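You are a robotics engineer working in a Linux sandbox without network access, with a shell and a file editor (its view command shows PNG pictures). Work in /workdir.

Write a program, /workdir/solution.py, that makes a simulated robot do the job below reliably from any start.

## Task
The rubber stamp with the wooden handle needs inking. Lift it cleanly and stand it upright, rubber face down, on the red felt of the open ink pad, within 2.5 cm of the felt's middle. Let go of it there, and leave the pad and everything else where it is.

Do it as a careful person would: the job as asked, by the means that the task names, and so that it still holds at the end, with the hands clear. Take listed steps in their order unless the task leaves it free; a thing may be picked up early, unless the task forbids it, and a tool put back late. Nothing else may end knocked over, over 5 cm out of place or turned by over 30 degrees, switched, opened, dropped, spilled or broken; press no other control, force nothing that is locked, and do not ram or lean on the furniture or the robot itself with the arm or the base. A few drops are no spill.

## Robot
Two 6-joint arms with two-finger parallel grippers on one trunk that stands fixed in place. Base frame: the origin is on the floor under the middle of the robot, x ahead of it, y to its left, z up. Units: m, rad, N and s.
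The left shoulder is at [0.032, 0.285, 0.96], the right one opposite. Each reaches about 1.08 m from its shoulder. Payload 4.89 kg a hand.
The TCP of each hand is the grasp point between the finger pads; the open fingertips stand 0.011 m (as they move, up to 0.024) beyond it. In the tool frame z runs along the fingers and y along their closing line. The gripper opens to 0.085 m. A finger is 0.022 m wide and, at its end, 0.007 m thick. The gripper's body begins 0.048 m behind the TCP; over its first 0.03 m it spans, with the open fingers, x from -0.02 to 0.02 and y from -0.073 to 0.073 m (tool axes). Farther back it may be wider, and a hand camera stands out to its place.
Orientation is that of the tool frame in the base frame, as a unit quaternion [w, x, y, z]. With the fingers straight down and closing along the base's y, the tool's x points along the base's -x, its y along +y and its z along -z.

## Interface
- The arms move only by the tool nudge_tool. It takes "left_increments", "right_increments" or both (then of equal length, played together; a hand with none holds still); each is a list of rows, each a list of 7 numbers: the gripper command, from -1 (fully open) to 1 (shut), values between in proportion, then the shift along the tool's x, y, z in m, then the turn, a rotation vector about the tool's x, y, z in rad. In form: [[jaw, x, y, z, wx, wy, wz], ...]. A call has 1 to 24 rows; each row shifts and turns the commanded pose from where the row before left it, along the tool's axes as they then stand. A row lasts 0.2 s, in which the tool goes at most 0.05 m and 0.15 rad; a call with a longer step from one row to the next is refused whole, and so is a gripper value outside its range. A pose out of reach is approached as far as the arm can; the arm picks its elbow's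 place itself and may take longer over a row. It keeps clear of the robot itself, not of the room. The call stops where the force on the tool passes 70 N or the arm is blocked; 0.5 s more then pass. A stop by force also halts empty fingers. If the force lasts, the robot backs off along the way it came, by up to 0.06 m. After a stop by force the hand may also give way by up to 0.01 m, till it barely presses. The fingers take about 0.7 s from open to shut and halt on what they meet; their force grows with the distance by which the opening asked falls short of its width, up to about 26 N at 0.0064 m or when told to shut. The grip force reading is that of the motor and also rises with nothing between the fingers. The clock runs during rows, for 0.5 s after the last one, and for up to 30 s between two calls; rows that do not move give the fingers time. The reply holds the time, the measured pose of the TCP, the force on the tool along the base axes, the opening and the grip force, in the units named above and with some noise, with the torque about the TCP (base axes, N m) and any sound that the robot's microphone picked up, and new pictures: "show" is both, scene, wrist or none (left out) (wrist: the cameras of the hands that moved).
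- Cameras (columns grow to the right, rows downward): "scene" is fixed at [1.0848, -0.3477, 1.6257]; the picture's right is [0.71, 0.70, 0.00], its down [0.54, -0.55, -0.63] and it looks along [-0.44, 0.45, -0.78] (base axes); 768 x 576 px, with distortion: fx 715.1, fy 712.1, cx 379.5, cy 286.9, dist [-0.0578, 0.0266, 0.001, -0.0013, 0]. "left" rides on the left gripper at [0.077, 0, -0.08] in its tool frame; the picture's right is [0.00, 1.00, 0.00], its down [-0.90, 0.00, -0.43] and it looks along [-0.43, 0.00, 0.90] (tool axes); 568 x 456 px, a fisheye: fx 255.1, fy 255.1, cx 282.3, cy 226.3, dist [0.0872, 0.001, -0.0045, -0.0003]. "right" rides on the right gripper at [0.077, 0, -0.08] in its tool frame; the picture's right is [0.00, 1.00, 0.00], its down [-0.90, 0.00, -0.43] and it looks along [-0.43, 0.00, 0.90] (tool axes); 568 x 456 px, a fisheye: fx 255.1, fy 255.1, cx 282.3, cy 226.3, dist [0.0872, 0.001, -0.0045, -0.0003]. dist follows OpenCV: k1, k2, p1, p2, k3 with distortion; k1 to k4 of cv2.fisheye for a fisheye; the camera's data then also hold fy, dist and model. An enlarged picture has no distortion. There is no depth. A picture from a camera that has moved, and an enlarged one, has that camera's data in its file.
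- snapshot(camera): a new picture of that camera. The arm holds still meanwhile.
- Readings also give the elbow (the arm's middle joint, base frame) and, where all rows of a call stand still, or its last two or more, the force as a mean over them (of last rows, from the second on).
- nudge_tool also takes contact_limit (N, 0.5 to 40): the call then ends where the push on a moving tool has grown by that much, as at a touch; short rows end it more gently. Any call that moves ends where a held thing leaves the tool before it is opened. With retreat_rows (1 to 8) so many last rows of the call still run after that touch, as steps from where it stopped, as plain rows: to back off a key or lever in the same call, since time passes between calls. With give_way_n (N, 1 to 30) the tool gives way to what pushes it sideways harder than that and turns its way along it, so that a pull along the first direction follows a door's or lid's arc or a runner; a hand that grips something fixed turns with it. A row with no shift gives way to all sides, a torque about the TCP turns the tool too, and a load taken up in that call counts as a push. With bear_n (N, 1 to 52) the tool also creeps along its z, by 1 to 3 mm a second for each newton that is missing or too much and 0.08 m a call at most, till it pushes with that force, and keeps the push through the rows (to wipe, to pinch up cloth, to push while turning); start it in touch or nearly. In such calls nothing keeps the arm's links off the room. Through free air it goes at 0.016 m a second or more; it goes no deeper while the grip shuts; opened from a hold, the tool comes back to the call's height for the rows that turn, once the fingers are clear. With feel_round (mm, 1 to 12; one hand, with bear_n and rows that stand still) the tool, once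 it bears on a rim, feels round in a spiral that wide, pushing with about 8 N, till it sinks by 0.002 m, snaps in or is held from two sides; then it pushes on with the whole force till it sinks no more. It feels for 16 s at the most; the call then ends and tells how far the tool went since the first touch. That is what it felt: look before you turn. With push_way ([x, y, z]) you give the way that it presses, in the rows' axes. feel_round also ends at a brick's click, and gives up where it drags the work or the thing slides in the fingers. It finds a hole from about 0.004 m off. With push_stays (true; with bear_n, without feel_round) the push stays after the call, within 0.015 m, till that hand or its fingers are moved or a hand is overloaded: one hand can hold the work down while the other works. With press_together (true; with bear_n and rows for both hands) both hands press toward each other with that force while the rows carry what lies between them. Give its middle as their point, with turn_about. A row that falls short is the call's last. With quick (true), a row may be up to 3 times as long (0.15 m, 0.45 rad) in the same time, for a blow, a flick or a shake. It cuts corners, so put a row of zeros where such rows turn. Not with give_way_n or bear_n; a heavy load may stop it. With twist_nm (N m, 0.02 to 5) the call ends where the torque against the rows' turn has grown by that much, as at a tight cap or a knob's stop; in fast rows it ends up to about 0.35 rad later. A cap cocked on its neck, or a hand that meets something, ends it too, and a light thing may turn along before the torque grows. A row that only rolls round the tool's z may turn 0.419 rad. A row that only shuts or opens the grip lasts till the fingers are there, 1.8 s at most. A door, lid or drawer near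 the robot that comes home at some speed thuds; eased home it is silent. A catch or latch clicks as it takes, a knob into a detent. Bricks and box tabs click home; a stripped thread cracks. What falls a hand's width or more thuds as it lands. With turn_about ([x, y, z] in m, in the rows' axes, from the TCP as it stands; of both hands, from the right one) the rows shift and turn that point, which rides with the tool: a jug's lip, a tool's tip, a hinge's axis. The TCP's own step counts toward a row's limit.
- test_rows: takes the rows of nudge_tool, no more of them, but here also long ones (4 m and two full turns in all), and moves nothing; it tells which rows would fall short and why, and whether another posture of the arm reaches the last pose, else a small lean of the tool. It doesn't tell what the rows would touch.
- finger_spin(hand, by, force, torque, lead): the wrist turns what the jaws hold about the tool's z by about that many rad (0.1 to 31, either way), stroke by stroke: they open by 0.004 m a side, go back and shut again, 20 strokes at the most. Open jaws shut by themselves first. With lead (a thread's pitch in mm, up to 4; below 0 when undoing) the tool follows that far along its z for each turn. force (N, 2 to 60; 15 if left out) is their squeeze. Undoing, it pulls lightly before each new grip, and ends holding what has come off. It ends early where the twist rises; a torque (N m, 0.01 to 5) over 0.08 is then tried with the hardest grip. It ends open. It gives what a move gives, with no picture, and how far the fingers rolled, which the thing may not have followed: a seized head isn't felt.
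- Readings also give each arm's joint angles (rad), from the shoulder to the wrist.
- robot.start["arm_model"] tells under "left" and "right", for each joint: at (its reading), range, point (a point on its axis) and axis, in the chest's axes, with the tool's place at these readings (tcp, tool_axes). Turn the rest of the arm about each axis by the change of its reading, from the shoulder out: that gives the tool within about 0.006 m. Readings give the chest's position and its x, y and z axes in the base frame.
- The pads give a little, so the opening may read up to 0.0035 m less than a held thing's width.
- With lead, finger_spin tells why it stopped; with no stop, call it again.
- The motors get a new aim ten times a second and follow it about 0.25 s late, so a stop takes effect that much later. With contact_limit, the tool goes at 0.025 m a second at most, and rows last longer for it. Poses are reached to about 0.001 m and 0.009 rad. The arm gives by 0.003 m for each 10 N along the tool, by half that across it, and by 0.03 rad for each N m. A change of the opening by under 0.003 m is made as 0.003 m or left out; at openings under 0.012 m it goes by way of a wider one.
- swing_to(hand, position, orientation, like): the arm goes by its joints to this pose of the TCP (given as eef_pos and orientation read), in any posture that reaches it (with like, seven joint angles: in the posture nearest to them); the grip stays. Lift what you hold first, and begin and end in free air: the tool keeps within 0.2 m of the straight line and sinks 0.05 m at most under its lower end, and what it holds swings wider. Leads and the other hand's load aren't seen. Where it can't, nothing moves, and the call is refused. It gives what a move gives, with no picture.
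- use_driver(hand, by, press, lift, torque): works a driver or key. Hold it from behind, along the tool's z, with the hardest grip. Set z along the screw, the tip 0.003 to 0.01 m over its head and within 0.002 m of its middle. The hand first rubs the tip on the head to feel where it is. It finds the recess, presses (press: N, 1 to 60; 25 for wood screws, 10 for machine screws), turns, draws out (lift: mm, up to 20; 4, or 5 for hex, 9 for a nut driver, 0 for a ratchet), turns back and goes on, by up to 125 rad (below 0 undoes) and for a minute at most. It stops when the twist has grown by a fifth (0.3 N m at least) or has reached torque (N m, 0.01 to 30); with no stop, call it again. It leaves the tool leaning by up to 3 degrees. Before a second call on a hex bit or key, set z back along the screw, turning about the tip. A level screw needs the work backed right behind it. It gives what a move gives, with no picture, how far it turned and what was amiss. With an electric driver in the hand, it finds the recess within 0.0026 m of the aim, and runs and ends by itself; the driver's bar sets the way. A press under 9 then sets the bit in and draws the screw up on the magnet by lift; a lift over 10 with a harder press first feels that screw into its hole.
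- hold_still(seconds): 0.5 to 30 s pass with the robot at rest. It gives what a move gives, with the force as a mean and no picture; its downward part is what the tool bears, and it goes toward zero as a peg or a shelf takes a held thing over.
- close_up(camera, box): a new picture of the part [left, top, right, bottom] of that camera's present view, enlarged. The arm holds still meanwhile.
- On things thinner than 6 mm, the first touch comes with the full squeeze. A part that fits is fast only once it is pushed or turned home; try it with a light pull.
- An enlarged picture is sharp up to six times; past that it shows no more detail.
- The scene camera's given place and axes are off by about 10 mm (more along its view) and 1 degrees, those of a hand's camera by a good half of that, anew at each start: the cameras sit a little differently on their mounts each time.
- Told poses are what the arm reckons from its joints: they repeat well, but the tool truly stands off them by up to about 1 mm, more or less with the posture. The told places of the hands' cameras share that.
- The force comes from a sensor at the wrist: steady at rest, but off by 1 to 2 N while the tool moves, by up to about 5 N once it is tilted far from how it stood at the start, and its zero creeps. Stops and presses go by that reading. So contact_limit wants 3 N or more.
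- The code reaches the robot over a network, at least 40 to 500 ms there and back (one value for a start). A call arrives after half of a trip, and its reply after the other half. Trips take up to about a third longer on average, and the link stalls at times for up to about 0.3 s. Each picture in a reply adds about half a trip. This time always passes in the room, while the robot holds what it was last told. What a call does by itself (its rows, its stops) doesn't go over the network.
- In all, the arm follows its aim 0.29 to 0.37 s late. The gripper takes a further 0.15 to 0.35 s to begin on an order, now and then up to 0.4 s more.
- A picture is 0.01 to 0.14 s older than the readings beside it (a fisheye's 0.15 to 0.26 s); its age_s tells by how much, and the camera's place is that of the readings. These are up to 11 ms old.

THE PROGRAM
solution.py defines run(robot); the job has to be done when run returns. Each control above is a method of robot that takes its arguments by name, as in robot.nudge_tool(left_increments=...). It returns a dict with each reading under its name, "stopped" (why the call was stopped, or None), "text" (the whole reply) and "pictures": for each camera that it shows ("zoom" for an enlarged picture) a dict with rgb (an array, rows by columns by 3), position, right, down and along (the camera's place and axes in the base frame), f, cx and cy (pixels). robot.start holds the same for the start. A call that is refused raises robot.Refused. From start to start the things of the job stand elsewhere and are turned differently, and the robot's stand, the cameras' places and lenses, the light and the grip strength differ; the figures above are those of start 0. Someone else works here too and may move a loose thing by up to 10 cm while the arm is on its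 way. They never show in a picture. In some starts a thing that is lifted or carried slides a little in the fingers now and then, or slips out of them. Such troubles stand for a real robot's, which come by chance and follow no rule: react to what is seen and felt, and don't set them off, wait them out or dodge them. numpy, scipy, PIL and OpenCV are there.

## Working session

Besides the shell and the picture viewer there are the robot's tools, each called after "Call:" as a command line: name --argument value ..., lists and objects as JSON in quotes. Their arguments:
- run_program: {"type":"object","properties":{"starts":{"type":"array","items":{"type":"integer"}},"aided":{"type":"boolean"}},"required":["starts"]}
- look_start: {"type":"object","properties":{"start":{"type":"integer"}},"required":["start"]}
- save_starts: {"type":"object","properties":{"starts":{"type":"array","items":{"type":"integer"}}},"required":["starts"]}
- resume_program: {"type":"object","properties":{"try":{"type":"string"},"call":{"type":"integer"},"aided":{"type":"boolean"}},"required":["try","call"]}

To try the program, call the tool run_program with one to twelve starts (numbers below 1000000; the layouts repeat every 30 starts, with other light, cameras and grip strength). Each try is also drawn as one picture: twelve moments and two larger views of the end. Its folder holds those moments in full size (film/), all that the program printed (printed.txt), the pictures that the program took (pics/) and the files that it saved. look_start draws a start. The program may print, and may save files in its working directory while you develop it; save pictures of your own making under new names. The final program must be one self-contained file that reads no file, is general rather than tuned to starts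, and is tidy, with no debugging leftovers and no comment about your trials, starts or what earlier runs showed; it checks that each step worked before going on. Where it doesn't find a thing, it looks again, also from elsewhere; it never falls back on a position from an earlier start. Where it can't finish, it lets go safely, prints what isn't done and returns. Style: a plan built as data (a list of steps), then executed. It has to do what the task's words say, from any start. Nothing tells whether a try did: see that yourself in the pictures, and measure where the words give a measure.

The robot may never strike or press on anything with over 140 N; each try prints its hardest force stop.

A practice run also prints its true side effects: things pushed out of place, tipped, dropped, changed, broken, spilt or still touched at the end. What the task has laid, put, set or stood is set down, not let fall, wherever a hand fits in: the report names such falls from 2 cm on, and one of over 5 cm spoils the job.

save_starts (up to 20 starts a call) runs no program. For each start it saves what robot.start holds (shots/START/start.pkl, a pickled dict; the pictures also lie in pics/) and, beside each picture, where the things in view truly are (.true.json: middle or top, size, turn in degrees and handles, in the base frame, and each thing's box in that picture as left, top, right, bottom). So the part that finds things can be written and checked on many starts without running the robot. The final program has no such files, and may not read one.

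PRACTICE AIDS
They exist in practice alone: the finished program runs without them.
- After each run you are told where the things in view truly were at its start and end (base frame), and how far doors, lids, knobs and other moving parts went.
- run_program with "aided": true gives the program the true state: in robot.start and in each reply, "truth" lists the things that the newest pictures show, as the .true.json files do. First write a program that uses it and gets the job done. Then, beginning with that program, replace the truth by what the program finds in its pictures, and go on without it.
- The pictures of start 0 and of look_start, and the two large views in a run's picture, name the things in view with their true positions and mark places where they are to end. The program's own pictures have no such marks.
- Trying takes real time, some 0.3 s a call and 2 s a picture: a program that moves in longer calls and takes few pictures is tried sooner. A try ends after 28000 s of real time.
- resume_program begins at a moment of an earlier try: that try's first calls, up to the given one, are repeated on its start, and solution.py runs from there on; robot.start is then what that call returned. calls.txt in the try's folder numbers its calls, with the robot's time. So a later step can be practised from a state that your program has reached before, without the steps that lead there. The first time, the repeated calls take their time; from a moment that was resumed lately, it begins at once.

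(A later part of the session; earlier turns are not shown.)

```bash
cd /workdir/dev; ls; cat build.sh; wc -l p*.py; cat p0_head.py p1_shapes.py p2_view.py
```

```text
a.png
aided_base.py
ba.py
benches.pkl
build.sh
cal25.npy
cals.pkl
cam.py
data.py
hook.py
items.pkl
m0.png
m1.png
m2.png
m3.png
m4.png
mk.py
mkb.py
mont.py
montage.py
p0_head.py
p1_shapes.py
p2_view.py
p3_find.py
p4_plan.py
p5_run.py
reach.py
sol.py
sum.py
synth.py
t.py
t2.py
tb.py
cd /workdir/dev; cat p0_head.py p1_shapes.py p2_view.py $(ls p3_*.py p4_*.py p5_*.py 2>/dev/null) > sol.py
   89 p0_head.py
   76 p1_shapes.py
  156 p2_view.py
  211 p3_find.py
  247 p4_plan.py
  423 p5_run.py
 1202 total
"""Stand the rubber stamp on the felt of the open ink pad.

The things are found by fitting their outlines to the pictures. A search over
grips and resting places yields a plan, a list of steps, which is then executed.
Every step checks its own outcome; after a mishap the robot looks and plans anew.
"""
from collections import namedtuple
from contextlib import suppress
from copy import copy
from functools import lru_cache

import cv2
import numpy as np
from scipy.spatial.transform import Rotation, Slerp

UP = np.array([0.0, 0.0, 1.0])


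class Setback(Exception):
    """A step did not work out."""


# ------------------------------------------------------------------ geometry

def unit(v):
    return v / (np.linalg.norm(v, axis=-1, keepdims=True) + 1e-12)


def turn(rotvec):
    return Rotation.from_rotvec(rotvec).as_matrix()


def rotvec(matrix):
    return Rotation.from_matrix(matrix).as_rotvec()


def euler(axes, *degrees):
    """Rotations about the moving axes, for every combination of the given angles."""
    angles = np.stack(np.meshgrid(*degrees, indexing="ij"), -1).reshape(-1, len(axes))
    return Rotation.from_euler(axes, angles, degrees=True).as_matrix()


def swing(a, b):
    """The smallest rotation that takes direction a to direction b."""
    axis = np.cross(a, b)
    return turn(unit(axis) * np.arctan2(np.linalg.norm(axis), a @ b))


def lattice(xs, ys, zs):
    return np.stack(np.meshgrid(xs, ys, zs, indexing="ij"), -1).reshape(-1, 3).astype(float)


class Pose(namedtuple("Pose", "R p")):
    """A rigid placement: rotation matrix R and position p."""

    def __matmul__(self, other):
        return Pose(self.R @ other.R, self.apply(other.p))

    def apply(self, points):
        return points @ self.R.T + self.p

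    def inverse(self):
        return Pose(self.R.T, -self.p @ self.R)

    def moved(self, by):
        return Pose(self.R, self.p + by)

    def levelled(self):
        return Pose(swing(self.R[:, 2], UP) @ self.R, self.p)

    def distance(self, other):
        return np.linalg.norm(self.p - other.p)

    def angle(self, other):
        return np.degrees(np.linalg.norm(rotvec(self.R.T @ other.R)))

    @property
    def tilt(self):
        return np.degrees(np.arccos(np.clip(self.R[2, 2], -1, 1)))

    @property
    def yaw(self):
        return np.degrees(np.arctan2(self.R[1, 0], self.R[0, 0]))


def level_pose(position, yaw):
    return Pose(euler("Z", yaw)[0], np.array(position, float))


# ------------------------------------------------------------------ shapes

def box(length, width, low, high, bevel=0.0):
    inner = lattice([bevel - length / 2, length / 2 - bevel], [bevel - width / 2, width / 2 - bevel],
                    [low + bevel, high - bevel])
    ball = unit(lattice(*[[-1, -0.4, 0, 0.4, 1]] * 3)) if bevel else np.zeros((1, 3))
    return (inner[:, None] + bevel * ball).reshape(-1, 3)


def lathe(profile):
    angles = np.linspace(0, 2 * np.pi, 32, endpoint=False)
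    return np.vstack([np.c_[r * np.cos(angles), r * np.sin(angles), np.full(32, z)] for z, r in profile])


def slab(half_width, inner, outer, tip):
    """A part of a finger, with rounded corners at its tip."""
    radius = 0.0044
    arc = [(half_width - radius + radius * np.cos(a), tip - radius + radius * np.sin(a))
           for a in np.linspace(0, np.pi / 2, 6)] + [(half_width, -0.0272)]
    return np.array([(side * x, y, z) for x, z in arc for side in (-1, 1) for y in (inner, outer)])


class Shape:
    """Convex pieces, and what a step of colour from inside to outside says for an edge."""

    def __init__(self, pieces, spacing, contrast, hidden_by=lambda piece, eye: ()):
        self.pieces, self.spacing, self.contrast, self.hidden_by = pieces, spacing, contrast, hidden_by
        self.points = np.vstack(pieces)
        self.middle = (self.points.min(0) + self.points.max(0)) / 2


LOG_RED = np.array([1.0, 0.48, 0.33])
EDGE_WEIGHTS = np.array([0.6, 1.3, 1.6], np.float32)


def any_step(inside, outside):
    return np.linalg.norm((inside - outside) * EDGE_WEIGHTS, axis=-1) / 0.12


def red_step(inside, outside):
    return (inside - outside) @ np.array([0.15, 0.2, 1.0]) / 0.1


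def dark_step(inside, outside):
    return (outside - inside)[..., 0] / 0.2


def stamp_hidden_by(piece, eye):
    """The pieces (rubber, base, neck, knob) that may hide the edges of one of them."""
    if eye[2] > BASE_TOP:
        return [(1, 2, 3), (2, 3), (1, 3), (2,)][piece]
    return [() if eye[2] < BASE_LOW else (1,), (0,), (0, 1, 3), (0, 1, 2)][piece]


# The stamp's frame has its origin in the middle of the knob, z up the handle and x along the base.
KNOB_RADIUS = 0.0158
FACE, BASE_LOW, BASE_TOP = -0.061, -0.0577, -0.0441
KNOB = [(-0.0254, 0.007), (-0.006, 0.0146), (-0.002, 0.0158), (0.002, 0.0157), (0.006, 0.0151),
        (0.009, 0.0137), (0.012, 0.0106), (0.0176, 0.0003)]
STAMP = Shape([box(0.057, 0.0255, FACE, BASE_LOW), box(0.0625, 0.0303, BASE_LOW, BASE_TOP, 0.0026),
               lathe([(BASE_TOP, 0.0085), KNOB[0]]), lathe(KNOB)], 0.0025, any_step, stamp_hidden_by)
RESTS = np.vstack([euler("Z", np.arange(0, 180, 10)),
                   euler("ZYZ", np.arange(0, 360, 6), [75, 90, 107], [0, 90]),
                   euler("ZYZ", np.arange(0, 360, 12), [25, 50], [0, 90])])
FELT_SIZE = np.array([0.1016, 0.0636])
FELT = Shape([box(*FELT_SIZE, 0, 0)], 0.003, red_step)
FELT_HEIGHT, LID = 0.014, 0.072
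PAD = box(0.11, 0.144, -FELT_HEIGHT, 0.002) + [0, LID / 2, 0]
BLOCK = Shape([box(0.16, 0.05, 0, 0.03)], 0.004, any_step)
FINGER = [slab(0.0107, 0.043, 0.0497, 0.0103), slab(0.0085, 0.0497, 0.055, 0.0042)]
OPEN_FINGERS = Shape(FINGER + [piece * [1, -1, 1] for piece in FINGER], 0.0015, dark_step,
                     lambda piece, eye: (piece ^ 1,))
HALF_TURN = level_pose([0, 0, 0], 180)
WORK_SPACE = np.array([[0.6, -0.45, 0.7], [1.33, 0.7, 1.1]])


# ------------------------------------------------------------------ pictures

def sample(image, pixels):
    flat = pixels.reshape(-1, pixels.shape[-2], 2).astype(np.float32)
    values = cv2.remap(image, flat, None, cv2.INTER_LINEAR, borderMode=cv2.BORDER_REPLICATE)
    return values.reshape(pixels.shape[:-1] + image.shape[2:])


class View:
    """A picture with its camera. Its colours are held as log brightness, warmth and redness."""

    def __init__(self, picture, camera=None):
        axes = np.array([picture["right"], picture["down"], picture["along"]], float).T
        self.camera = camera or Pose(axes, np.array(picture["position"], float))
        self.focal = np.array([picture["f"], picture.get("fy", picture["f"])])
        self.centre = np.array([picture["cx"], picture["cy"]])
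        self.fisheye = picture.get("model") == "fisheye"
        self.dist = np.array(picture.get("dist", np.zeros(5)), float)
        rgb = cv2.GaussianBlur(np.asarray(picture["rgb"], np.float32), (0, 0), 0.7)
        r, g, b = np.log(rgb + 12).transpose(2, 0, 1)
        self.colours = np.dstack([(r + g + b) / 3, r - b, r - g - 0.45 * (r - b)])
        self.size = np.array(rgb.shape[1::-1])
        self.covers = []

    def project(self, points):
        x, y, z = np.moveaxis((points - self.camera.p) @ self.camera.R, -1, 0)
        if self.fisheye:
            r = np.hypot(x, y) + 1e-12
            t = np.arctan2(r, z)
            gain = t * (1 + sum(k * t ** (2 * i + 2) for i, k in enumerate(self.dist))) / r
            x, y = x * gain, y * gain
        else:
            k1, k2, p1, p2, k3 = self.dist
            x, y = (np.clip(v / np.maximum(z, 1e-6), -1.2, 1.2) for v in (x, y))
            q = x * x + y * y
            gain = 1 + k1 * q + k2 * q ** 2 + k3 * q ** 3
            x, y = (x * gain + 2 * p1 * x * y + p2 * (q + 2 * x * x),
                    y * gain + 2 * p2 * x * y + p1 * (q + 2 * y * y))
        return np.stack([x, y], -1) * self.focal + self.centre

    def rays(self, pixels):
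        flat = ((np.asarray(pixels, float) - self.centre) / self.focal).reshape(-1, 1, 2)
        undistort = cv2.fisheye.undistortPoints if self.fisheye else cv2.undistortPoints
        flat = undistort(flat, np.eye(3), self.dist).reshape(-1, 2)
        return unit(np.c_[flat, np.ones(len(flat))]) @ self.camera.R.T

    def shows(self, pixels):
        """Whether the pixels lie in the picture, and not behind something known to cover it."""
        seen = np.all((pixels > 2) & (pixels < self.size - 3), -1)
        if self.fisheye:
            seen &= np.linalg.norm(pixels - self.centre, axis=-1) < 0.52 * self.size[0]
        for corners in self.covers:
            seen &= depth_inside(pixels, cv2.convexHull(self.project(corners).astype(np.float32))[:, 0]) < -2
        return seen


def depth_inside(points, polygon):
    """How far points lie inside a convex, counter-clockwise polygon (below 0: outside)."""
    sides = unit(np.roll(polygon, -1, 0) - polygon)
    inward = np.stack([-sides[:, 1], sides[:, 0]])
    return (points @ inward - (polygon * inward.T).sum(1)).min(-1)


def facing(direction):
    """Axes (as columns) whose third one is the given direction."""
    across = unit(np.cross(direction, np.eye(3)[np.abs(direction).argmin()]))
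    return np.stack([across, np.cross(direction, across), direction], 1)


def outline(shape, eye, spacing):
    """Points on the visible edges of a shape seen from eye, with outward normals (shape frame)."""
    axes = facing(unit(shape.middle - eye))
    reach = np.linalg.norm(shape.middle - eye)

    def flatten(points):
        local = (points - eye) @ axes
        return local[:, :2] / local[:, 2:] * reach

    rims = [piece[cv2.convexHull(flatten(piece).astype(np.float32), returnPoints=False)[:, 0]]
            for piece in shape.pieces]
    found = []
    for i, rim in enumerate(rims):
        loop = np.vstack([rim, rim[:1]])
        way = np.r_[0, np.cumsum(np.linalg.norm(np.diff(flatten(loop), axis=0), axis=1))]
        at = np.arange(spacing / 2, way[-1], spacing)
        points, ahead, behind = (np.stack([np.interp((at + d) % way[-1], way, c) for c in loop.T], 1)
                                 for d in (0, 0.001, -0.001))
        normals = unit(np.cross(ahead - behind, points - eye))
        seen = np.ones(len(points), bool)
        for j in shape.hidden_by(i, eye):
            seen &= depth_inside(flatten(points + 0.0008 * normals), flatten(rims[j])) < 0
        found.append(np.c_[points, normals, np.full(len(points), i)][seen])
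    found = np.vstack(found)
    return found[:, :3], found[:, 3:6], found[:, 6].astype(int)


def find_edges(view, shape, pose, width):
    """Looks for the edge within width (m) across each point of the outline.

    Gives the points, their pixel normals, the edges' pixels, their quality and the pixels per metre.
    """
    points, normals, _ = outline(shape, pose.inverse().apply(view.camera.p), shape.spacing)
    points, normals = pose.apply(points), normals @ pose.R.T
    pixels = view.project(points)
    across = (view.project(points + 1e-4 * normals) - pixels) / 1e-4
    scale = np.linalg.norm(across, axis=1).mean()
    across = unit(across)
    half = max(3, int(round(width * scale)) + 1)
    steps = np.arange(-half - 1, half + 2)
    lines = pixels[:, None] + steps[:, None] * across[:, None]
    aside = across[:, None, ::-1] * [1, -1]
    profile = sum(sample(view.colours, lines + k * aside) for k in (-1.5, 0, 1.5)) / 3
    contrast = shape.contrast(profile[:, :-2], profile[:, 2:])
    liked = np.sqrt(np.maximum(contrast, 0)) * np.exp(-0.7 * (steps[1:-1] / half) ** 2)
    peak = (contrast[:, 1:-1] >= contrast[:, :-2]) & (contrast[:, 1:-1] > contrast[:, 2:])
    best = (liked[:, 1:-1] * peak).argmax(1) + 1
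    rows = np.arange(len(points))
    a, b, c = (contrast[rows, best + k] for k in (-1, 0, 1))
    offset = steps[best + 1] + np.clip(0.5 * (a - c) / np.minimum(a - 2 * b + c, -1e-6), -0.5, 0.5)
    quality = np.clip(b, 0, 1) ** 2 * peak[rows, best - 1]
    seen = view.shows(pixels)
    edges = pixels + offset[:, None] * across
    return points[seen], across[seen], edges[seen], quality[seen], scale, seen.mean()


Fit = namedtuple("Fit", "pose support seen")


def fit(view, shape, pose, slack, widths=(0.005, 0.004, 0.003, 0.002, 0.0015)):
    """Moves a shape onto its edges in the picture.

    slack tells how far it may be off: three shifts (m) and three turns (degrees), in base axes.
    The result's support is the share of the outline that lies on an edge.
    """
    prior, slack = pose, np.r_[slack[:3], np.radians(slack[3:])] + 1e-7
    for width in widths:
        points, across, edges, quality, scale, seen = find_edges(view, shape, pose, width)
        if len(points) < 8:
            return Fit(pose, 0.0, seen)
        local = pose.inverse().apply(points)
        noise = max(0.5, 0.15 * width * scale)
        for _ in range(3):
            points = pose.apply(local)
            pixels = view.project(points)
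            miss = ((edges - pixels) * across).sum(1)
            pull = np.stack([((view.project(points + 1e-5 * e) - pixels) * across).sum(1)
                             for e in np.eye(3)], 1) / 1e-5
            slope = np.c_[pull, np.cross(points - pose.p, pull)] * slack
            weight = quality / (1 + (miss / (2 * noise)) ** 2) ** 2 / (2 * noise) ** 2
            strayed = np.r_[pose.p - prior.p, rotvec(pose.R @ prior.R.T)] / slack
            step = slack * np.linalg.solve(slope.T * weight @ slope + np.eye(6),
                                           slope.T * weight @ miss - strayed)
            pose = Pose(turn(step[3:]) @ pose.R, pose.p + step[:3])
    return Fit(pose, np.mean(quality * np.exp(-(miss / max(0.9, 0.0007 * scale)) ** 2)), seen)
```

```bash
cd /workdir/dev; cat p3_find.py
```

```text
# ------------------------------------------------------------------ finding things

def find_mount(view):
    """Where a hand's camera truly sits, told by the open fingers. The view is in the tool's frame."""
    points, normals, _ = outline(OPEN_FINGERS, view.camera.p, 0.003)
    across = np.arange(-0.014, 0.015, 0.002)
    shifts = lattice(across, across, np.arange(-0.027, 0.028, 0.003)) @ view.camera.R.T
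    inside, outside = (sample(view.colours, view.project(points + gap * normals + shifts[:, None]))
                       for gap in (-0.0012, 0.0012))
    best = shifts[np.clip(dark_step(inside, outside) / 2, -1, 1).mean(1).argmax()]
    found = fit(view, OPEN_FINGERS, Pose(np.eye(3), best), [0.005] * 3 + [0.6] * 3,
                (0.002, 0.0015, 0.001, 0.001))
    return found._replace(pose=found.pose.inverse() @ view.camera)


def within_work(points):
    return np.all((points > WORK_SPACE[0]) & (points < WORK_SPACE[1]), -1)


def felt_guesses(view, height):
    """Level rectangles of the felt's size, laid on each red patch of the picture."""
    guesses = []
    for level in (0.2, 0.3, 0.42):
        mask = view.colours[..., 2] > np.maximum(level, 0.3 * view.colours[..., 1])
        mask = cv2.morphologyEx(mask.astype(np.uint8), cv2.MORPH_OPEN, np.ones((3, 3)))
        for contour in cv2.findContours(mask, cv2.RETR_EXTERNAL, cv2.CHAIN_APPROX_SIMPLE)[0]:
            rays = view.rays(contour[:, 0])
            if cv2.contourArea(contour) < 30 or rays[:, 2].max() > -0.2:
                continue
            middle, size, yaw = cv2.minAreaRect((rays[:, :2] / -rays[:, 2:]).astype(np.float32))
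            for size, yaw in ((np.array(size), yaw), (np.array(size[::-1]), yaw + 90)):
                drop = np.min(FELT_SIZE / size) if height is None else view.camera.p[2] - height
                pose = level_pose(view.camera.p + drop * np.r_[middle, -1], yaw)
                spare = (FELT_SIZE - drop * size) / 2
                if within_work(pose.p) and spare.min() > -0.02 and np.prod(drop * size / FELT_SIZE) > 0.25:
                    corners = lattice(*[[-s, s] if abs(s) > 0.003 else [0] for s in spare], [0])
                    guesses += [Pose(pose.R, p) for p in pose.apply(corners)]
    return guesses


def fit_felt(view, guess, height_slack):
    """Fits the felt; it counts if it is red within a dark rim. Its y then points to the lid."""
    pose, support, seen = fit(view, FELT, guess, [0.02, 0.02, height_slack, 0, 0, 10])

    def colours(points):
        pixels = view.project(pose.apply(points))
        return sample(view.colours, pixels)[view.shows(pixels)]

    points, normals, _ = outline(FELT, UP, FELT.spacing)
    inside, rim = colours(0.7 * points), colours(points + 0.003 * normals)
    if min(len(inside), len(rim)) < 0.3 * len(points):
        return Fit(pose, 0.0, seen)
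    colour = inside[np.argsort(inside[:, 2])[len(inside) // 3:]].mean(0)
    rim_darker = np.median((colour - rim) @ LOG_RED)
    if colour[2] < max(0.12, 0.3 * colour[1]) or rim_darker < 0.5:
        return Fit(pose, 0.0, seen)
    sides = [sample(view.colours, view.project(pose.apply(0.7 * points + [0, y, 0]))) for y in (LID, -LID)]
    lid, other = (np.median(side[:, 0] + 2 * np.abs(side[:, 1])) for side in sides)
    return Fit(pose if lid < other else pose @ HALF_TURN, support, seen)


def find_felt(view, last=None, height_slack=0.02):
    """The best fit of the felt in a picture, or None. If it was seen before, it is about as high."""
    guesses = felt_guesses(view, last.p[2]) + [last] if last else felt_guesses(view, None)
    fits = [fit_felt(view, guess, height_slack) for guess in guesses]
    return max((f for f in fits if f.support > 0.45), key=lambda f: f.support * f.seen, default=None)


def best_fit(fits, least):
    return max((f for f in fits if f.support > least), key=lambda f: f.support, default=None)


def woody(colours, bench):
    """From 0 to 1: whether colours are warmer than the bench but less red than felt, as the stamp's are."""
    _, warmth, redness = np.moveaxis(colours - bench, -1, 0)
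    return np.clip((warmth - 0.04) / 0.16, 0, 1) * np.clip((0.38 - redness) / 0.2, 0, 1)


def outline_score(view, points, normals, gap, bench):
    """For many outlines at once: wood inside, and a step of colour across them but not along them."""
    pixels = [view.project(points + k * gap * normals) for k in (-1, 1)]
    inside, outside = (sample(view.colours, p) for p in pixels)
    along = np.minimum(*(any_step(inside, np.roll(inside, k, -2)) for k in (-1, 1)))
    step = np.clip(any_step(inside, outside) - 0.5 * along, 0, 2) / 2
    return np.mean((0.2 + 0.8 * woody(inside, bench)) * np.sqrt(step) * view.shows(pixels[0]), -1)


def strongest(points, scores, apart, count):
    """The indices of the best-scoring points that lie apart from each other."""
    scores, chosen = scores.copy(), []
    while len(chosen) < count and scores.max(initial=-np.inf) > -np.inf:
        chosen.append(scores.argmax())
        scores[np.linalg.norm(points - points[chosen[-1]], axis=1) < apart] = -np.inf
    return chosen


def knob_score(view, places, bench):
    across = unit(np.cross(places - view.camera.p, UP))[:, None]
    along = unit(np.cross(places[:, None] - view.camera.p, across))
    angles = np.linspace(0, 2 * np.pi, 24, endpoint=False)[:, None]
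    normals = np.cos(angles) * across + np.sin(angles) * along
    return outline_score(view, places[:, None] + KNOB_RADIUS * normals, normals, 0.0018, bench)


def knob_guesses(view, height, bench):
    """Places over the bench where the picture shows something like a wooden ball, with their scores."""
    places = lattice(*(np.arange(a, b, 0.0025) for a, b in WORK_SPACE.T[:2]),
                     height + np.arange(0.009, 0.1, 0.0075))
    pixels = view.project(places)
    seen = view.shows(pixels)
    wood = cv2.blur(woody(view.colours, bench), (3, 3))
    places = places[seen][wood[tuple(np.round(pixels[seen]).astype(int).T[::-1])] > 0.3]
    if not len(places):
        return []
    scores = np.concatenate([knob_score(view, part, bench)
                             for part in np.array_split(places, len(places) // 10000 + 1)])
    spread = 0.3 * unit(places - view.camera.p) + 0.5 * places[:, 2:] * UP
    return [(scores[i], places[i]) for i in strongest(spread, scores, 0.0035, 60)]


@lru_cache(None)
def stamp_outlines():
    """The stamp's outline (points and normals) as seen from all around."""
    eyes = np.vstack([euler("ZY", np.linspace(0, 360, int(45 * np.sin(np.radians(polar))), False), polar)
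                      for polar in range(4, 180, 8)])[:, :, 2]
    table = [np.hstack(outline(STAMP, 0.25 * eye, 0.001)[:2]) for eye in eyes]
    return eyes, np.array([rows[np.linspace(0, len(rows) - 1, 64).astype(int)] for rows in table])


def find_stamps(view, height, bench):
    """Fits of the stamp, standing or fallen, anywhere on a bench of this height and colour."""
    eyes, outlines = stamp_outlines()
    lowest = (RESTS[:, 2] @ STAMP.points.T).min(1)
    guesses = []
    for roundness, knob in knob_guesses(view, height, bench):
        turns = RESTS[np.abs(knob[2] + lowest - height - 0.015) < 0.027]
        seen = outlines[((view.camera.p - knob) @ turns @ eyes.T).argmax(1)]
        points, normals = (part @ turns.transpose(0, 2, 1) for part in (seen[..., :3], seen[..., 3:]))
        scores = roundness * outline_score(view, knob + points, normals, 0.0022, bench)
        guesses += [(scores[i], Pose(turns[i], knob))
                    for i in strongest(turns.reshape(-1, 9), scores, 0.5, 4)]
    guesses.sort(key=lambda guess: -guess[0])
    return [fit_stamp(view, pose, bench, [0.01, 0.01, 0.006, 8, 8, 10]) for _, pose in guesses[:24]]


def fit_stamp(view, guess, bench, slack):
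    """Fits the stamp; its support is lowered where a part of it lacks its edges or its colour."""
    pose, support, seen = fit(view, STAMP, guess, slack)
    eye = pose.inverse().apply(view.camera.p)
    points, normals, pieces = outline(STAMP, eye, STAMP.spacing)
    points, normals = pose.apply(points), normals @ pose.R.T
    shown = view.shows(view.project(points))
    parts = [outline_score(view, points[part], normals[part], 0.0012, bench)
             for part in (shown & (pieces < 2), shown & (pieces >= 2)) if part.sum() > 5]
    face = sample(view.colours, view.project(pose.apply(lattice([-0.018, 0, 0.018], [0], [FACE]))))
    from_below = -unit(eye - FACE * UP)[2]
    trust = 1 - 0.3 * (from_below > 0.2 and np.median(face[:, 2]) < bench[2] + 0.12)
    trust *= 1 - np.clip(abs(from_below) - 0.8, 0, 0.15)
    return Fit(pose, trust * np.sqrt(support * min(parts, default=0)), seen)


def bench_colour(view, felt):
    """The colour of the bench around the pad."""
    ring = felt.apply(lathe([(-FELT_HEIGHT, radius) for radius in (0.13, 0.17, 0.21)]))
    pixels = view.project(ring)
    return np.median(sample(view.colours, pixels)[view.shows(pixels)], 0)


def find_block(view, under, bench):
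    """The best fit of the wooden block around a point of the bench."""
    guesses = []
    for yaw in range(0, 180, 8):
        pose = level_pose(under, yaw)
        points, normals, _ = outline(BLOCK, pose.inverse().apply(view.camera.p), BLOCK.spacing)
        places = pose.apply(lattice(np.arange(-0.06, 0.061, 0.006), np.arange(-0.028, 0.029, 0.004), [0]))
        scores = outline_score(view, places[:, None] + points @ pose.R.T, normals @ pose.R.T, 0.004, bench)
        guesses.append((scores.max(), Pose(pose.R, places[scores.argmax()])))
    guesses.sort(key=lambda guess: -guess[0])
    return max((fit(view, BLOCK, pose, [0.01, 0.01, 0.004, 0, 0, 5]) for _, pose in guesses[:4]),
               key=lambda f: f.support)


CELL = 0.01
GRID = np.stack(np.meshgrid(*(np.arange(a, b, CELL) for a, b in WORK_SPACE.T[:2]), indexing="ij"), -1)


def patches(mask):
    """Numbers the connected patches of a mask from 1 on, and gives each cell its patch's size."""
    _, numbers = cv2.connectedComponents(mask.astype(np.uint8), connectivity=4)
    return numbers, np.bincount(numbers.ravel())[numbers] * (numbers > 0)


def find_bare(views, felt):
    """The cells of the grid at which some view shows bare bench, or the pad."""
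    cells = np.dstack([GRID, np.full(GRID.shape[:2], felt.p[2] - FELT_HEIGHT)])
    bare = depth_inside(GRID, cv2.convexHull(felt.apply(PAD)[:, :2].astype(np.float32))[:, 0]) > -0.02
    for view in views:
        pixels = view.project(cells)
        colours = cv2.medianBlur(sample(view.colours, pixels), 3) - bench_colour(view, felt)
        bare |= np.all(np.abs(colours) < [0.35, 0.1, 0.035], -1) & view.shows(pixels)
    _, sizes = patches(bare)
    return sizes == sizes.max()


def find_tall(bare):
    """The cells under tall things: these hide a broad strip of the bench, far to the back."""
    hidden = ~bare & (np.cumsum(bare, 0) > 5)
    numbers, sizes = patches(cv2.morphologyEx(hidden.astype(np.uint8), cv2.MORPH_OPEN, np.ones((7, 7))))
    return (sizes > 250) & np.isin(numbers, numbers[-15])
```

```bash
cd /workdir/dev; cat p4_plan.py
```

```text
# ------------------------------------------------------------------ the arm and the room it needs

HANDS = {"left": 1, "right": -1}
FULL_WIDTH, GRIP_WIDTH, KNOB_WIDTH = 0.085, 0.056, 0.03
LIFT = 0.042
Posture = namedtuple("Posture", "spare roll fold balls")


def posture(hand, R, p):
    """For tool poses: the reach to spare, the last joint's angle, how near the wrist is to
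    folding flat (1 is flat), and balls (x, y, z, radius) around the wrist's joints."""
    side, along = HANDS[hand], R[..., 2]
    shoulder, wrist = np.array([0.06, 0.42 * side, 0.96]), p - 0.242 * along
    x, y, _ = (wrist - shoulder).T
    bearing = np.arctan2(y, x) + side * np.arcsin(np.minimum(0.134 / np.hypot(x, y), 1))
    normal = np.stack([-np.sin(bearing), np.cos(bearing), 0 * bearing], -1)
    link = unit(np.cross(along, normal))
    forearm = wrist - 0.1 * link + 0.134 * side * normal
    centres = np.stack([p - 0.14 * along, wrist, wrist - 0.115 * link, forearm], 1)
    return Posture(0.817 - np.linalg.norm(forearm - shoulder, axis=-1),
                   np.arctan2((link * R[..., 1]).sum(-1), -(link * R[..., 0]).sum(-1)),
                   np.abs((along * normal).sum(-1)), np.dstack([centres, np.full(centres.shape[:2], 0.055)]))


def hand_parts(width):
    """Corners of the hand's parts at this opening, in the tool's frame."""
    tip, inner = 0.024 - 0.013 * (width / FULL_WIDTH) ** 2, width / 2
    finger = np.vstack([lattice([-0.01, 0.01], [inner, inner + 0.007], [tip - 0.001]),
                        lattice([-0.011, 0.011], [inner, inner + 0.013], [tip - 0.012, tip - 0.037])])
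    knuckle = lattice([-0.02, 0.02], [0.3 * width, inner + 0.031], [tip - 0.05, -0.075])
    body = lattice([-0.058, 0.038], [-0.035, 0.035], [-0.075, -0.118])
    camera = lattice([0.066, 0.096], [-0.016, 0.016], [-0.079, -0.108])
    return [finger, finger * [1, -1, 1], knuckle, knuckle * [1, -1, 1], body, camera]


def balls(points, radius=0.0):
    return np.c_[points, np.full(len(points), radius)]


STAMP_BASE = lattice(np.linspace(-0.03, 0.03, 5), [-0.014, 0, 0.014], [FACE, BASE_TOP])
GRIPPING_HAND = balls(np.vstack(hand_parts(GRIP_WIDTH) + hand_parts(KNOB_WIDTH)[:2]))
OPEN_HAND = balls(np.vstack(hand_parts(FULL_WIDTH) + hand_parts(0)[:2]))


def placed(R, p, body):
    """The balls of a body that rides on the tool, for many tool poses."""
    centres = body[:, :3] @ R.transpose(0, 2, 1) + p[:, None]
    return np.dstack([centres, np.broadcast_to(body[:, 3], centres.shape[:2])])


def distance_inside(mask):
    return CELL * cv2.distanceTransform(np.pad(mask, 1).astype(np.uint8), cv2.DIST_L2, 5)[1:-1, 1:-1]


class Bench:
    """What is known of the bench: its height, the pad, the block, bare places and tall things."""

    STAMP_TOP = 0.11

    def __init__(self, views, felt):
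        self.felt, self.block = felt, None
        bare = find_bare(views, felt)
        tall = find_tall(bare)
        self.free = distance_inside(bare)
        self.tall = distance_inside(tall) - np.where(tall, 0, distance_inside(~tall) if tall.any() else 1)

    @property
    def height(self):
        return self.felt.p[2] - FELT_HEIGHT

    def intrusion(self, body):
        """How far balls reach in over the place of a tall thing."""
        cells = np.clip(np.round((body[..., :2] - GRID[0, 0]) / CELL), 0, np.array(GRID.shape[:2]) - 1)
        return self.tall[cells[..., 0].astype(int), cells[..., 1].astype(int)] + body[..., 3]

    def floor(self, body, margin):
        """The height of what lies under balls, or within a margin around them."""
        floor = self.height + 0.05 * (self.intrusion(body) + margin > 0.03)
        reach = body[..., 3:] + margin
        for pose, corners in [(self.felt, PAD)] + [(self.block, BLOCK.points)] * bool(self.block):
            low, high = corners.min(0), corners.max(0)
            local = pose.inverse().apply(body[..., :3])[..., :2]
            over = np.all((local > low[:2] - reach) & (local < high[:2] + reach), -1)
            floor = np.where(over, np.maximum(floor, self.height + high[2] - low[2]), floor)
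        return floor

    def room(self, body, margin):
        return (body[..., 2] - body[..., 3] - self.floor(body, margin)).min(-1)

    def can_bear(self, stamp):
        """Whether the stamp could be at rest like this, not afloat and not sunk in."""
        points = balls(stamp.apply(STAMP.points))
        on_a_block = stamp.tilt < 10 and abs(points[:, 2].min() - self.height - 0.03) < 0.012
        return on_a_block or self.room(points, -0.008) > -0.012 and self.room(points, 0.008) < 0.012

    def effort(self, hand, R, p, body=GRIPPING_HAND):
        """The cost of each tool pose; it is infinite where the arm can't stand so."""
        arm = posture(hand, R, p)
        spare = np.minimum(arm.spare, posture(hand, R, p + LIFT * UP).spare)
        able = (spare > 0.002) & (np.abs(arm.roll) < 2.95) & (arm.fold < 0.9) & (R[:, 2, 2] < -0.2)
        R, p = R[able], p[able]
        parts = np.hstack([arm.balls[able], placed(R, p, body), placed(R, p - 0.03 * R[..., 2], body[::2])])
        room, intrusion = self.room(parts, 0.004), self.intrusion(parts).max(-1)
        tilt = np.degrees(np.arccos(np.minimum(-R[:, 2, 2], 1)))
        strains = [np.maximum(0.05 - spare[able], 0) / 0.012, np.maximum(0.025 - room, 0) / 0.007,
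                   np.maximum(intrusion + 0.03, 0) / 0.02, arm.roll[able] / 1.2, arm.fold[able] / 0.5,
                   (tilt - 38) / 18, np.arctan2(R[:, 1, 2], R[:, 0, 2]) * tilt / 40]
        cost = np.full(len(able), np.inf)
        cost[able] = np.where((room > 0.002) & (intrusion < 0.06), np.square(strains).sum(0), np.inf)
        return cost

    def spots(self):
        """Free places for the stamp, well apart and no nearer to the edge than the things lie."""
        cells = np.dstack([GRID, np.full(GRID.shape[:2], self.height)]).reshape(-1, 3)
        nearest = min(thing.p[0] for thing in (self.felt, self.block) if thing)
        cells = cells[(self.free.ravel() > 0.08) & (cells[:, 0] > nearest - 0.01)]
        cells = cells[self.floor(balls(cells), 0.075) <= self.height]
        return cells[strongest(cells, -cells[:, 0] - 0.4 * np.abs(cells[:, 1]), 0.07, 10)]


# ------------------------------------------------------------------ choosing what to do

Grips = namedtuple("Grips", "hand cost R p")
Transfer = namedtuple("Transfer", "cost hand grip rest final")
TOOL_TURNS = euler("ZYZ", np.arange(-100, 101, 5), 180 - np.arange(0, 71, 5), [0, 180])
PAUSES = np.vstack([euler("ZYZ", np.arange(0, 360, 20), tilt, rolls)
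                    for tilt, rolls in ((0, 0), (89, [90, 270]), (107, [0, 180]))])


def grips(bench, hand, stamp):
    """The ways in which a hand can take the knob, as tool poses in the stamp's frame.

    The fingers close level. A shallow grip keeps their tips off the bench under a fallen stamp.
    The base should be on the camera's side of the fingers, so that it and the felt can be seen.
    """
    R = np.vstack([TOOL_TURNS] * 2)
    shallow = np.repeat([False, True], len(TOOL_TURNS))
    p = stamp.p + np.where(shallow[:, None], 0.005 * UP - 0.008 * R[..., 2], -0.001 * UP)
    skew = np.abs(R[..., 1] @ stamp.R[:, 2])
    x, _, z = np.moveaxis((stamp.apply(STAMP_BASE) - p[:, None]) @ R, -1, 0)
    hand_width = np.interp(z, [-0.07, -0.06, -0.024, -0.02, 0.026, 0.028], [0.1, 0.023, 0.023, 0.015, 0.015, -1])
    able = (skew < 0.55) & np.all(np.abs(x) > hand_width, -1)
    out_of_sight = x.mean(-1) < -0.008
    R, p = R[able], p[able]
    cost = bench.effort(hand, R, p) + (8 * shallow + 35 * out_of_sight + (skew / 0.12) ** 2)[able]
    able = np.isfinite(cost)
    return Grips(hand, cost[able], stamp.R.T @ R[able], stamp.inverse().apply(p[able]))


def best_transfer(bench, ways, stamp, rest, extra, final):
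    """The cheapest of these grips that can also put the stamp at rest."""
    best = Transfer(np.inf, None, None, rest, final)
    for hand, cost, R, p in ways:
        cost = cost + bench.effort(hand, rest.R @ R, rest.apply(p)) + extra + (stamp.angle(rest) / 90) ** 2
        if cost.min(initial=np.inf) < best.cost:
            best = Transfer(cost.min(), hand, Pose(R[cost.argmin()], p[cost.argmin()]), rest, final)
    return best


def cheapest(transfers):
    return min(transfers, key=lambda transfer: transfer.cost, default=Transfer(np.inf, *[None] * 4))


def onto_felt(bench, ways, stamp):
    """The best transfer to the felt's middle, with the stamp's base lying along the felt."""
    return cheapest(best_transfer(bench, ways, stamp, bench.felt @ level_pose(-FACE * UP, half + off),
                                  (off / 6) ** 2, True)
                    for half in (0, 180) for off in (0, -6, 6, -12, 12, -20, 20, -28, 28))


def onto_bench(bench, ways, stamp):
    """Transfers to a free spot on the bench, the cheapest first."""
    transfers = []
    for R in PAUSES:
        lowest, upright = (STAMP.points @ R[2]).min(), R[2, 2] > 0.9
        middle = (R @ STAMP.middle) * [1, 1, 0]
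        transfers += [best_transfer(bench, ways, stamp, Pose(R, spot - middle - lowest * UP),
                                    25 if upright else 40, False) for spot in bench.spots()]
    return sorted((t for t in transfers if np.isfinite(t.cost)), key=lambda t: t.cost)


def choose_transfer(bench, ways, stamp):
    """Straight onto the felt if that is easy enough, else to a spot from which it is easy."""
    best = onto_felt(bench, ways, stamp)
    if best.cost < 70:
        return best
    pauses = onto_bench(bench, ways, stamp)
    looks = np.array([np.r_[t.rest.R[:, 2], t.rest.R[:, 0] ** 2, 4 * t.rest.p] for t in pauses])
    for i in strongest(looks, -np.array([t.cost for t in pauses]), 0.45, 50):
        pause = pauses[i]
        if pause.cost < best.cost:
            onward = onto_felt(bench, [grips(bench, hand, pause.rest) for hand in HANDS], pause.rest)
            best = cheapest([best, pause._replace(cost=pause.cost + min(onward.cost, 300))])
    return best


def choose_view(bench, point, hand_at_work, seen_from):
    """A hand and a tool pose from which its camera looks down on the point, unlike earlier views."""
    options = []
    for slant, distance in ((42, 0.23), (30, 0.21), (52, 0.27), (55, 0.36)):
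        bearings = np.arange(-60, 61, 10)
        R = euler("ZY", bearings, 180 - slant + 6)
        eyes = point - distance * euler("ZY", bearings, 180 - slant)[..., 2]
        eyes[:, 2] = np.maximum(eyes[:, 2], bench.height + bench.STAMP_TOP + 0.055)
        p = eyes - R @ [0.077, 0, -0.08]
        extra = 60 * (distance - 0.21) + sum(40 * np.exp(-np.sum(((eyes - eye) / 0.09) ** 2, 1))
                                             for eye in seen_from)
        for hand in HANDS:
            cost = bench.effort(hand, R, p, OPEN_HAND) + extra + 15 * (hand != hand_at_work)
            options.append((cost.min(), hand, Pose(R[cost.argmin()], p[cost.argmin()])))
    cost, hand, pose = min(options, key=lambda option: option[0])
    if np.isinf(cost):
        raise Setback("no hand can look there")
    return hand, pose


def choose_path(bench, hand, start, end, held):
    """Tool poses from above start to above end. A held stamp passes low over what is on the
    bench, so that it can't fall far; an empty hand passes over the stamp wherever it is."""
    body = OPEN_HAND
    if held:
        body = np.vstack([GRIPPING_HAND, balls(held.apply(STAMP_BASE)), balls(held.p[None], KNOB_RADIUS)])
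    lowest = bench.height + (0.036 if held else bench.STAMP_TOP + 0.02)
    share = np.linspace(0, 1, 61)[:, None]
    base = np.r_[start.p[:2], min(start.p[2], end.p[2])] if held else start.p
    options = []
    for spin in (0, 2 * np.pi, -2 * np.pi):
        R = start.R @ turn(share * rotvec(start.R.T @ end.R)) @ turn(share * spin * UP)
        for bow in (0, 0.04, 0.1, 0.2):
            p = base + share * (end.p - base) - bow * np.sin(np.pi * share) * [1, 0, 0]
            parts = np.hstack([posture(hand, R, p).balls, placed(R, p, body)])
            clear = np.maximum(bench.floor(parts, 0.02) + 0.014, lowest)
            need = np.maximum((clear + parts[..., 3] - parts[..., 2]).max(-1), 0)
            need[0] = max(need[0], start.p[2] - base[2])
            way = share * (start.distance(end) + 0.001 * start.angle(end) + 0.05 * abs(spin))
            p = p + (need - 0.5 * np.abs(way - way.T)).max(1)[:, None] * UP
            arm = posture(hand, R, p)
            faults = [-arm.spare.min() / 0.003, (np.abs(arm.roll).max() - 3.0) / 0.01,
                      (arm.fold.max() - 0.92) / 0.01, (bench.intrusion(parts).max() - 0.062) / 0.002]
            fault = np.maximum(faults, 0).sum() + 100 * (np.abs(np.diff(arm.roll)).max() > 1)
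            options.append((fault + 5 * bow + abs(spin) / 4, fault, list(map(Pose, R, p))))
    _, fault, path = min(options, key=lambda option: option[0])
    if fault > 8:
        raise Setback("there is no clear way for the arm")
    return path
```

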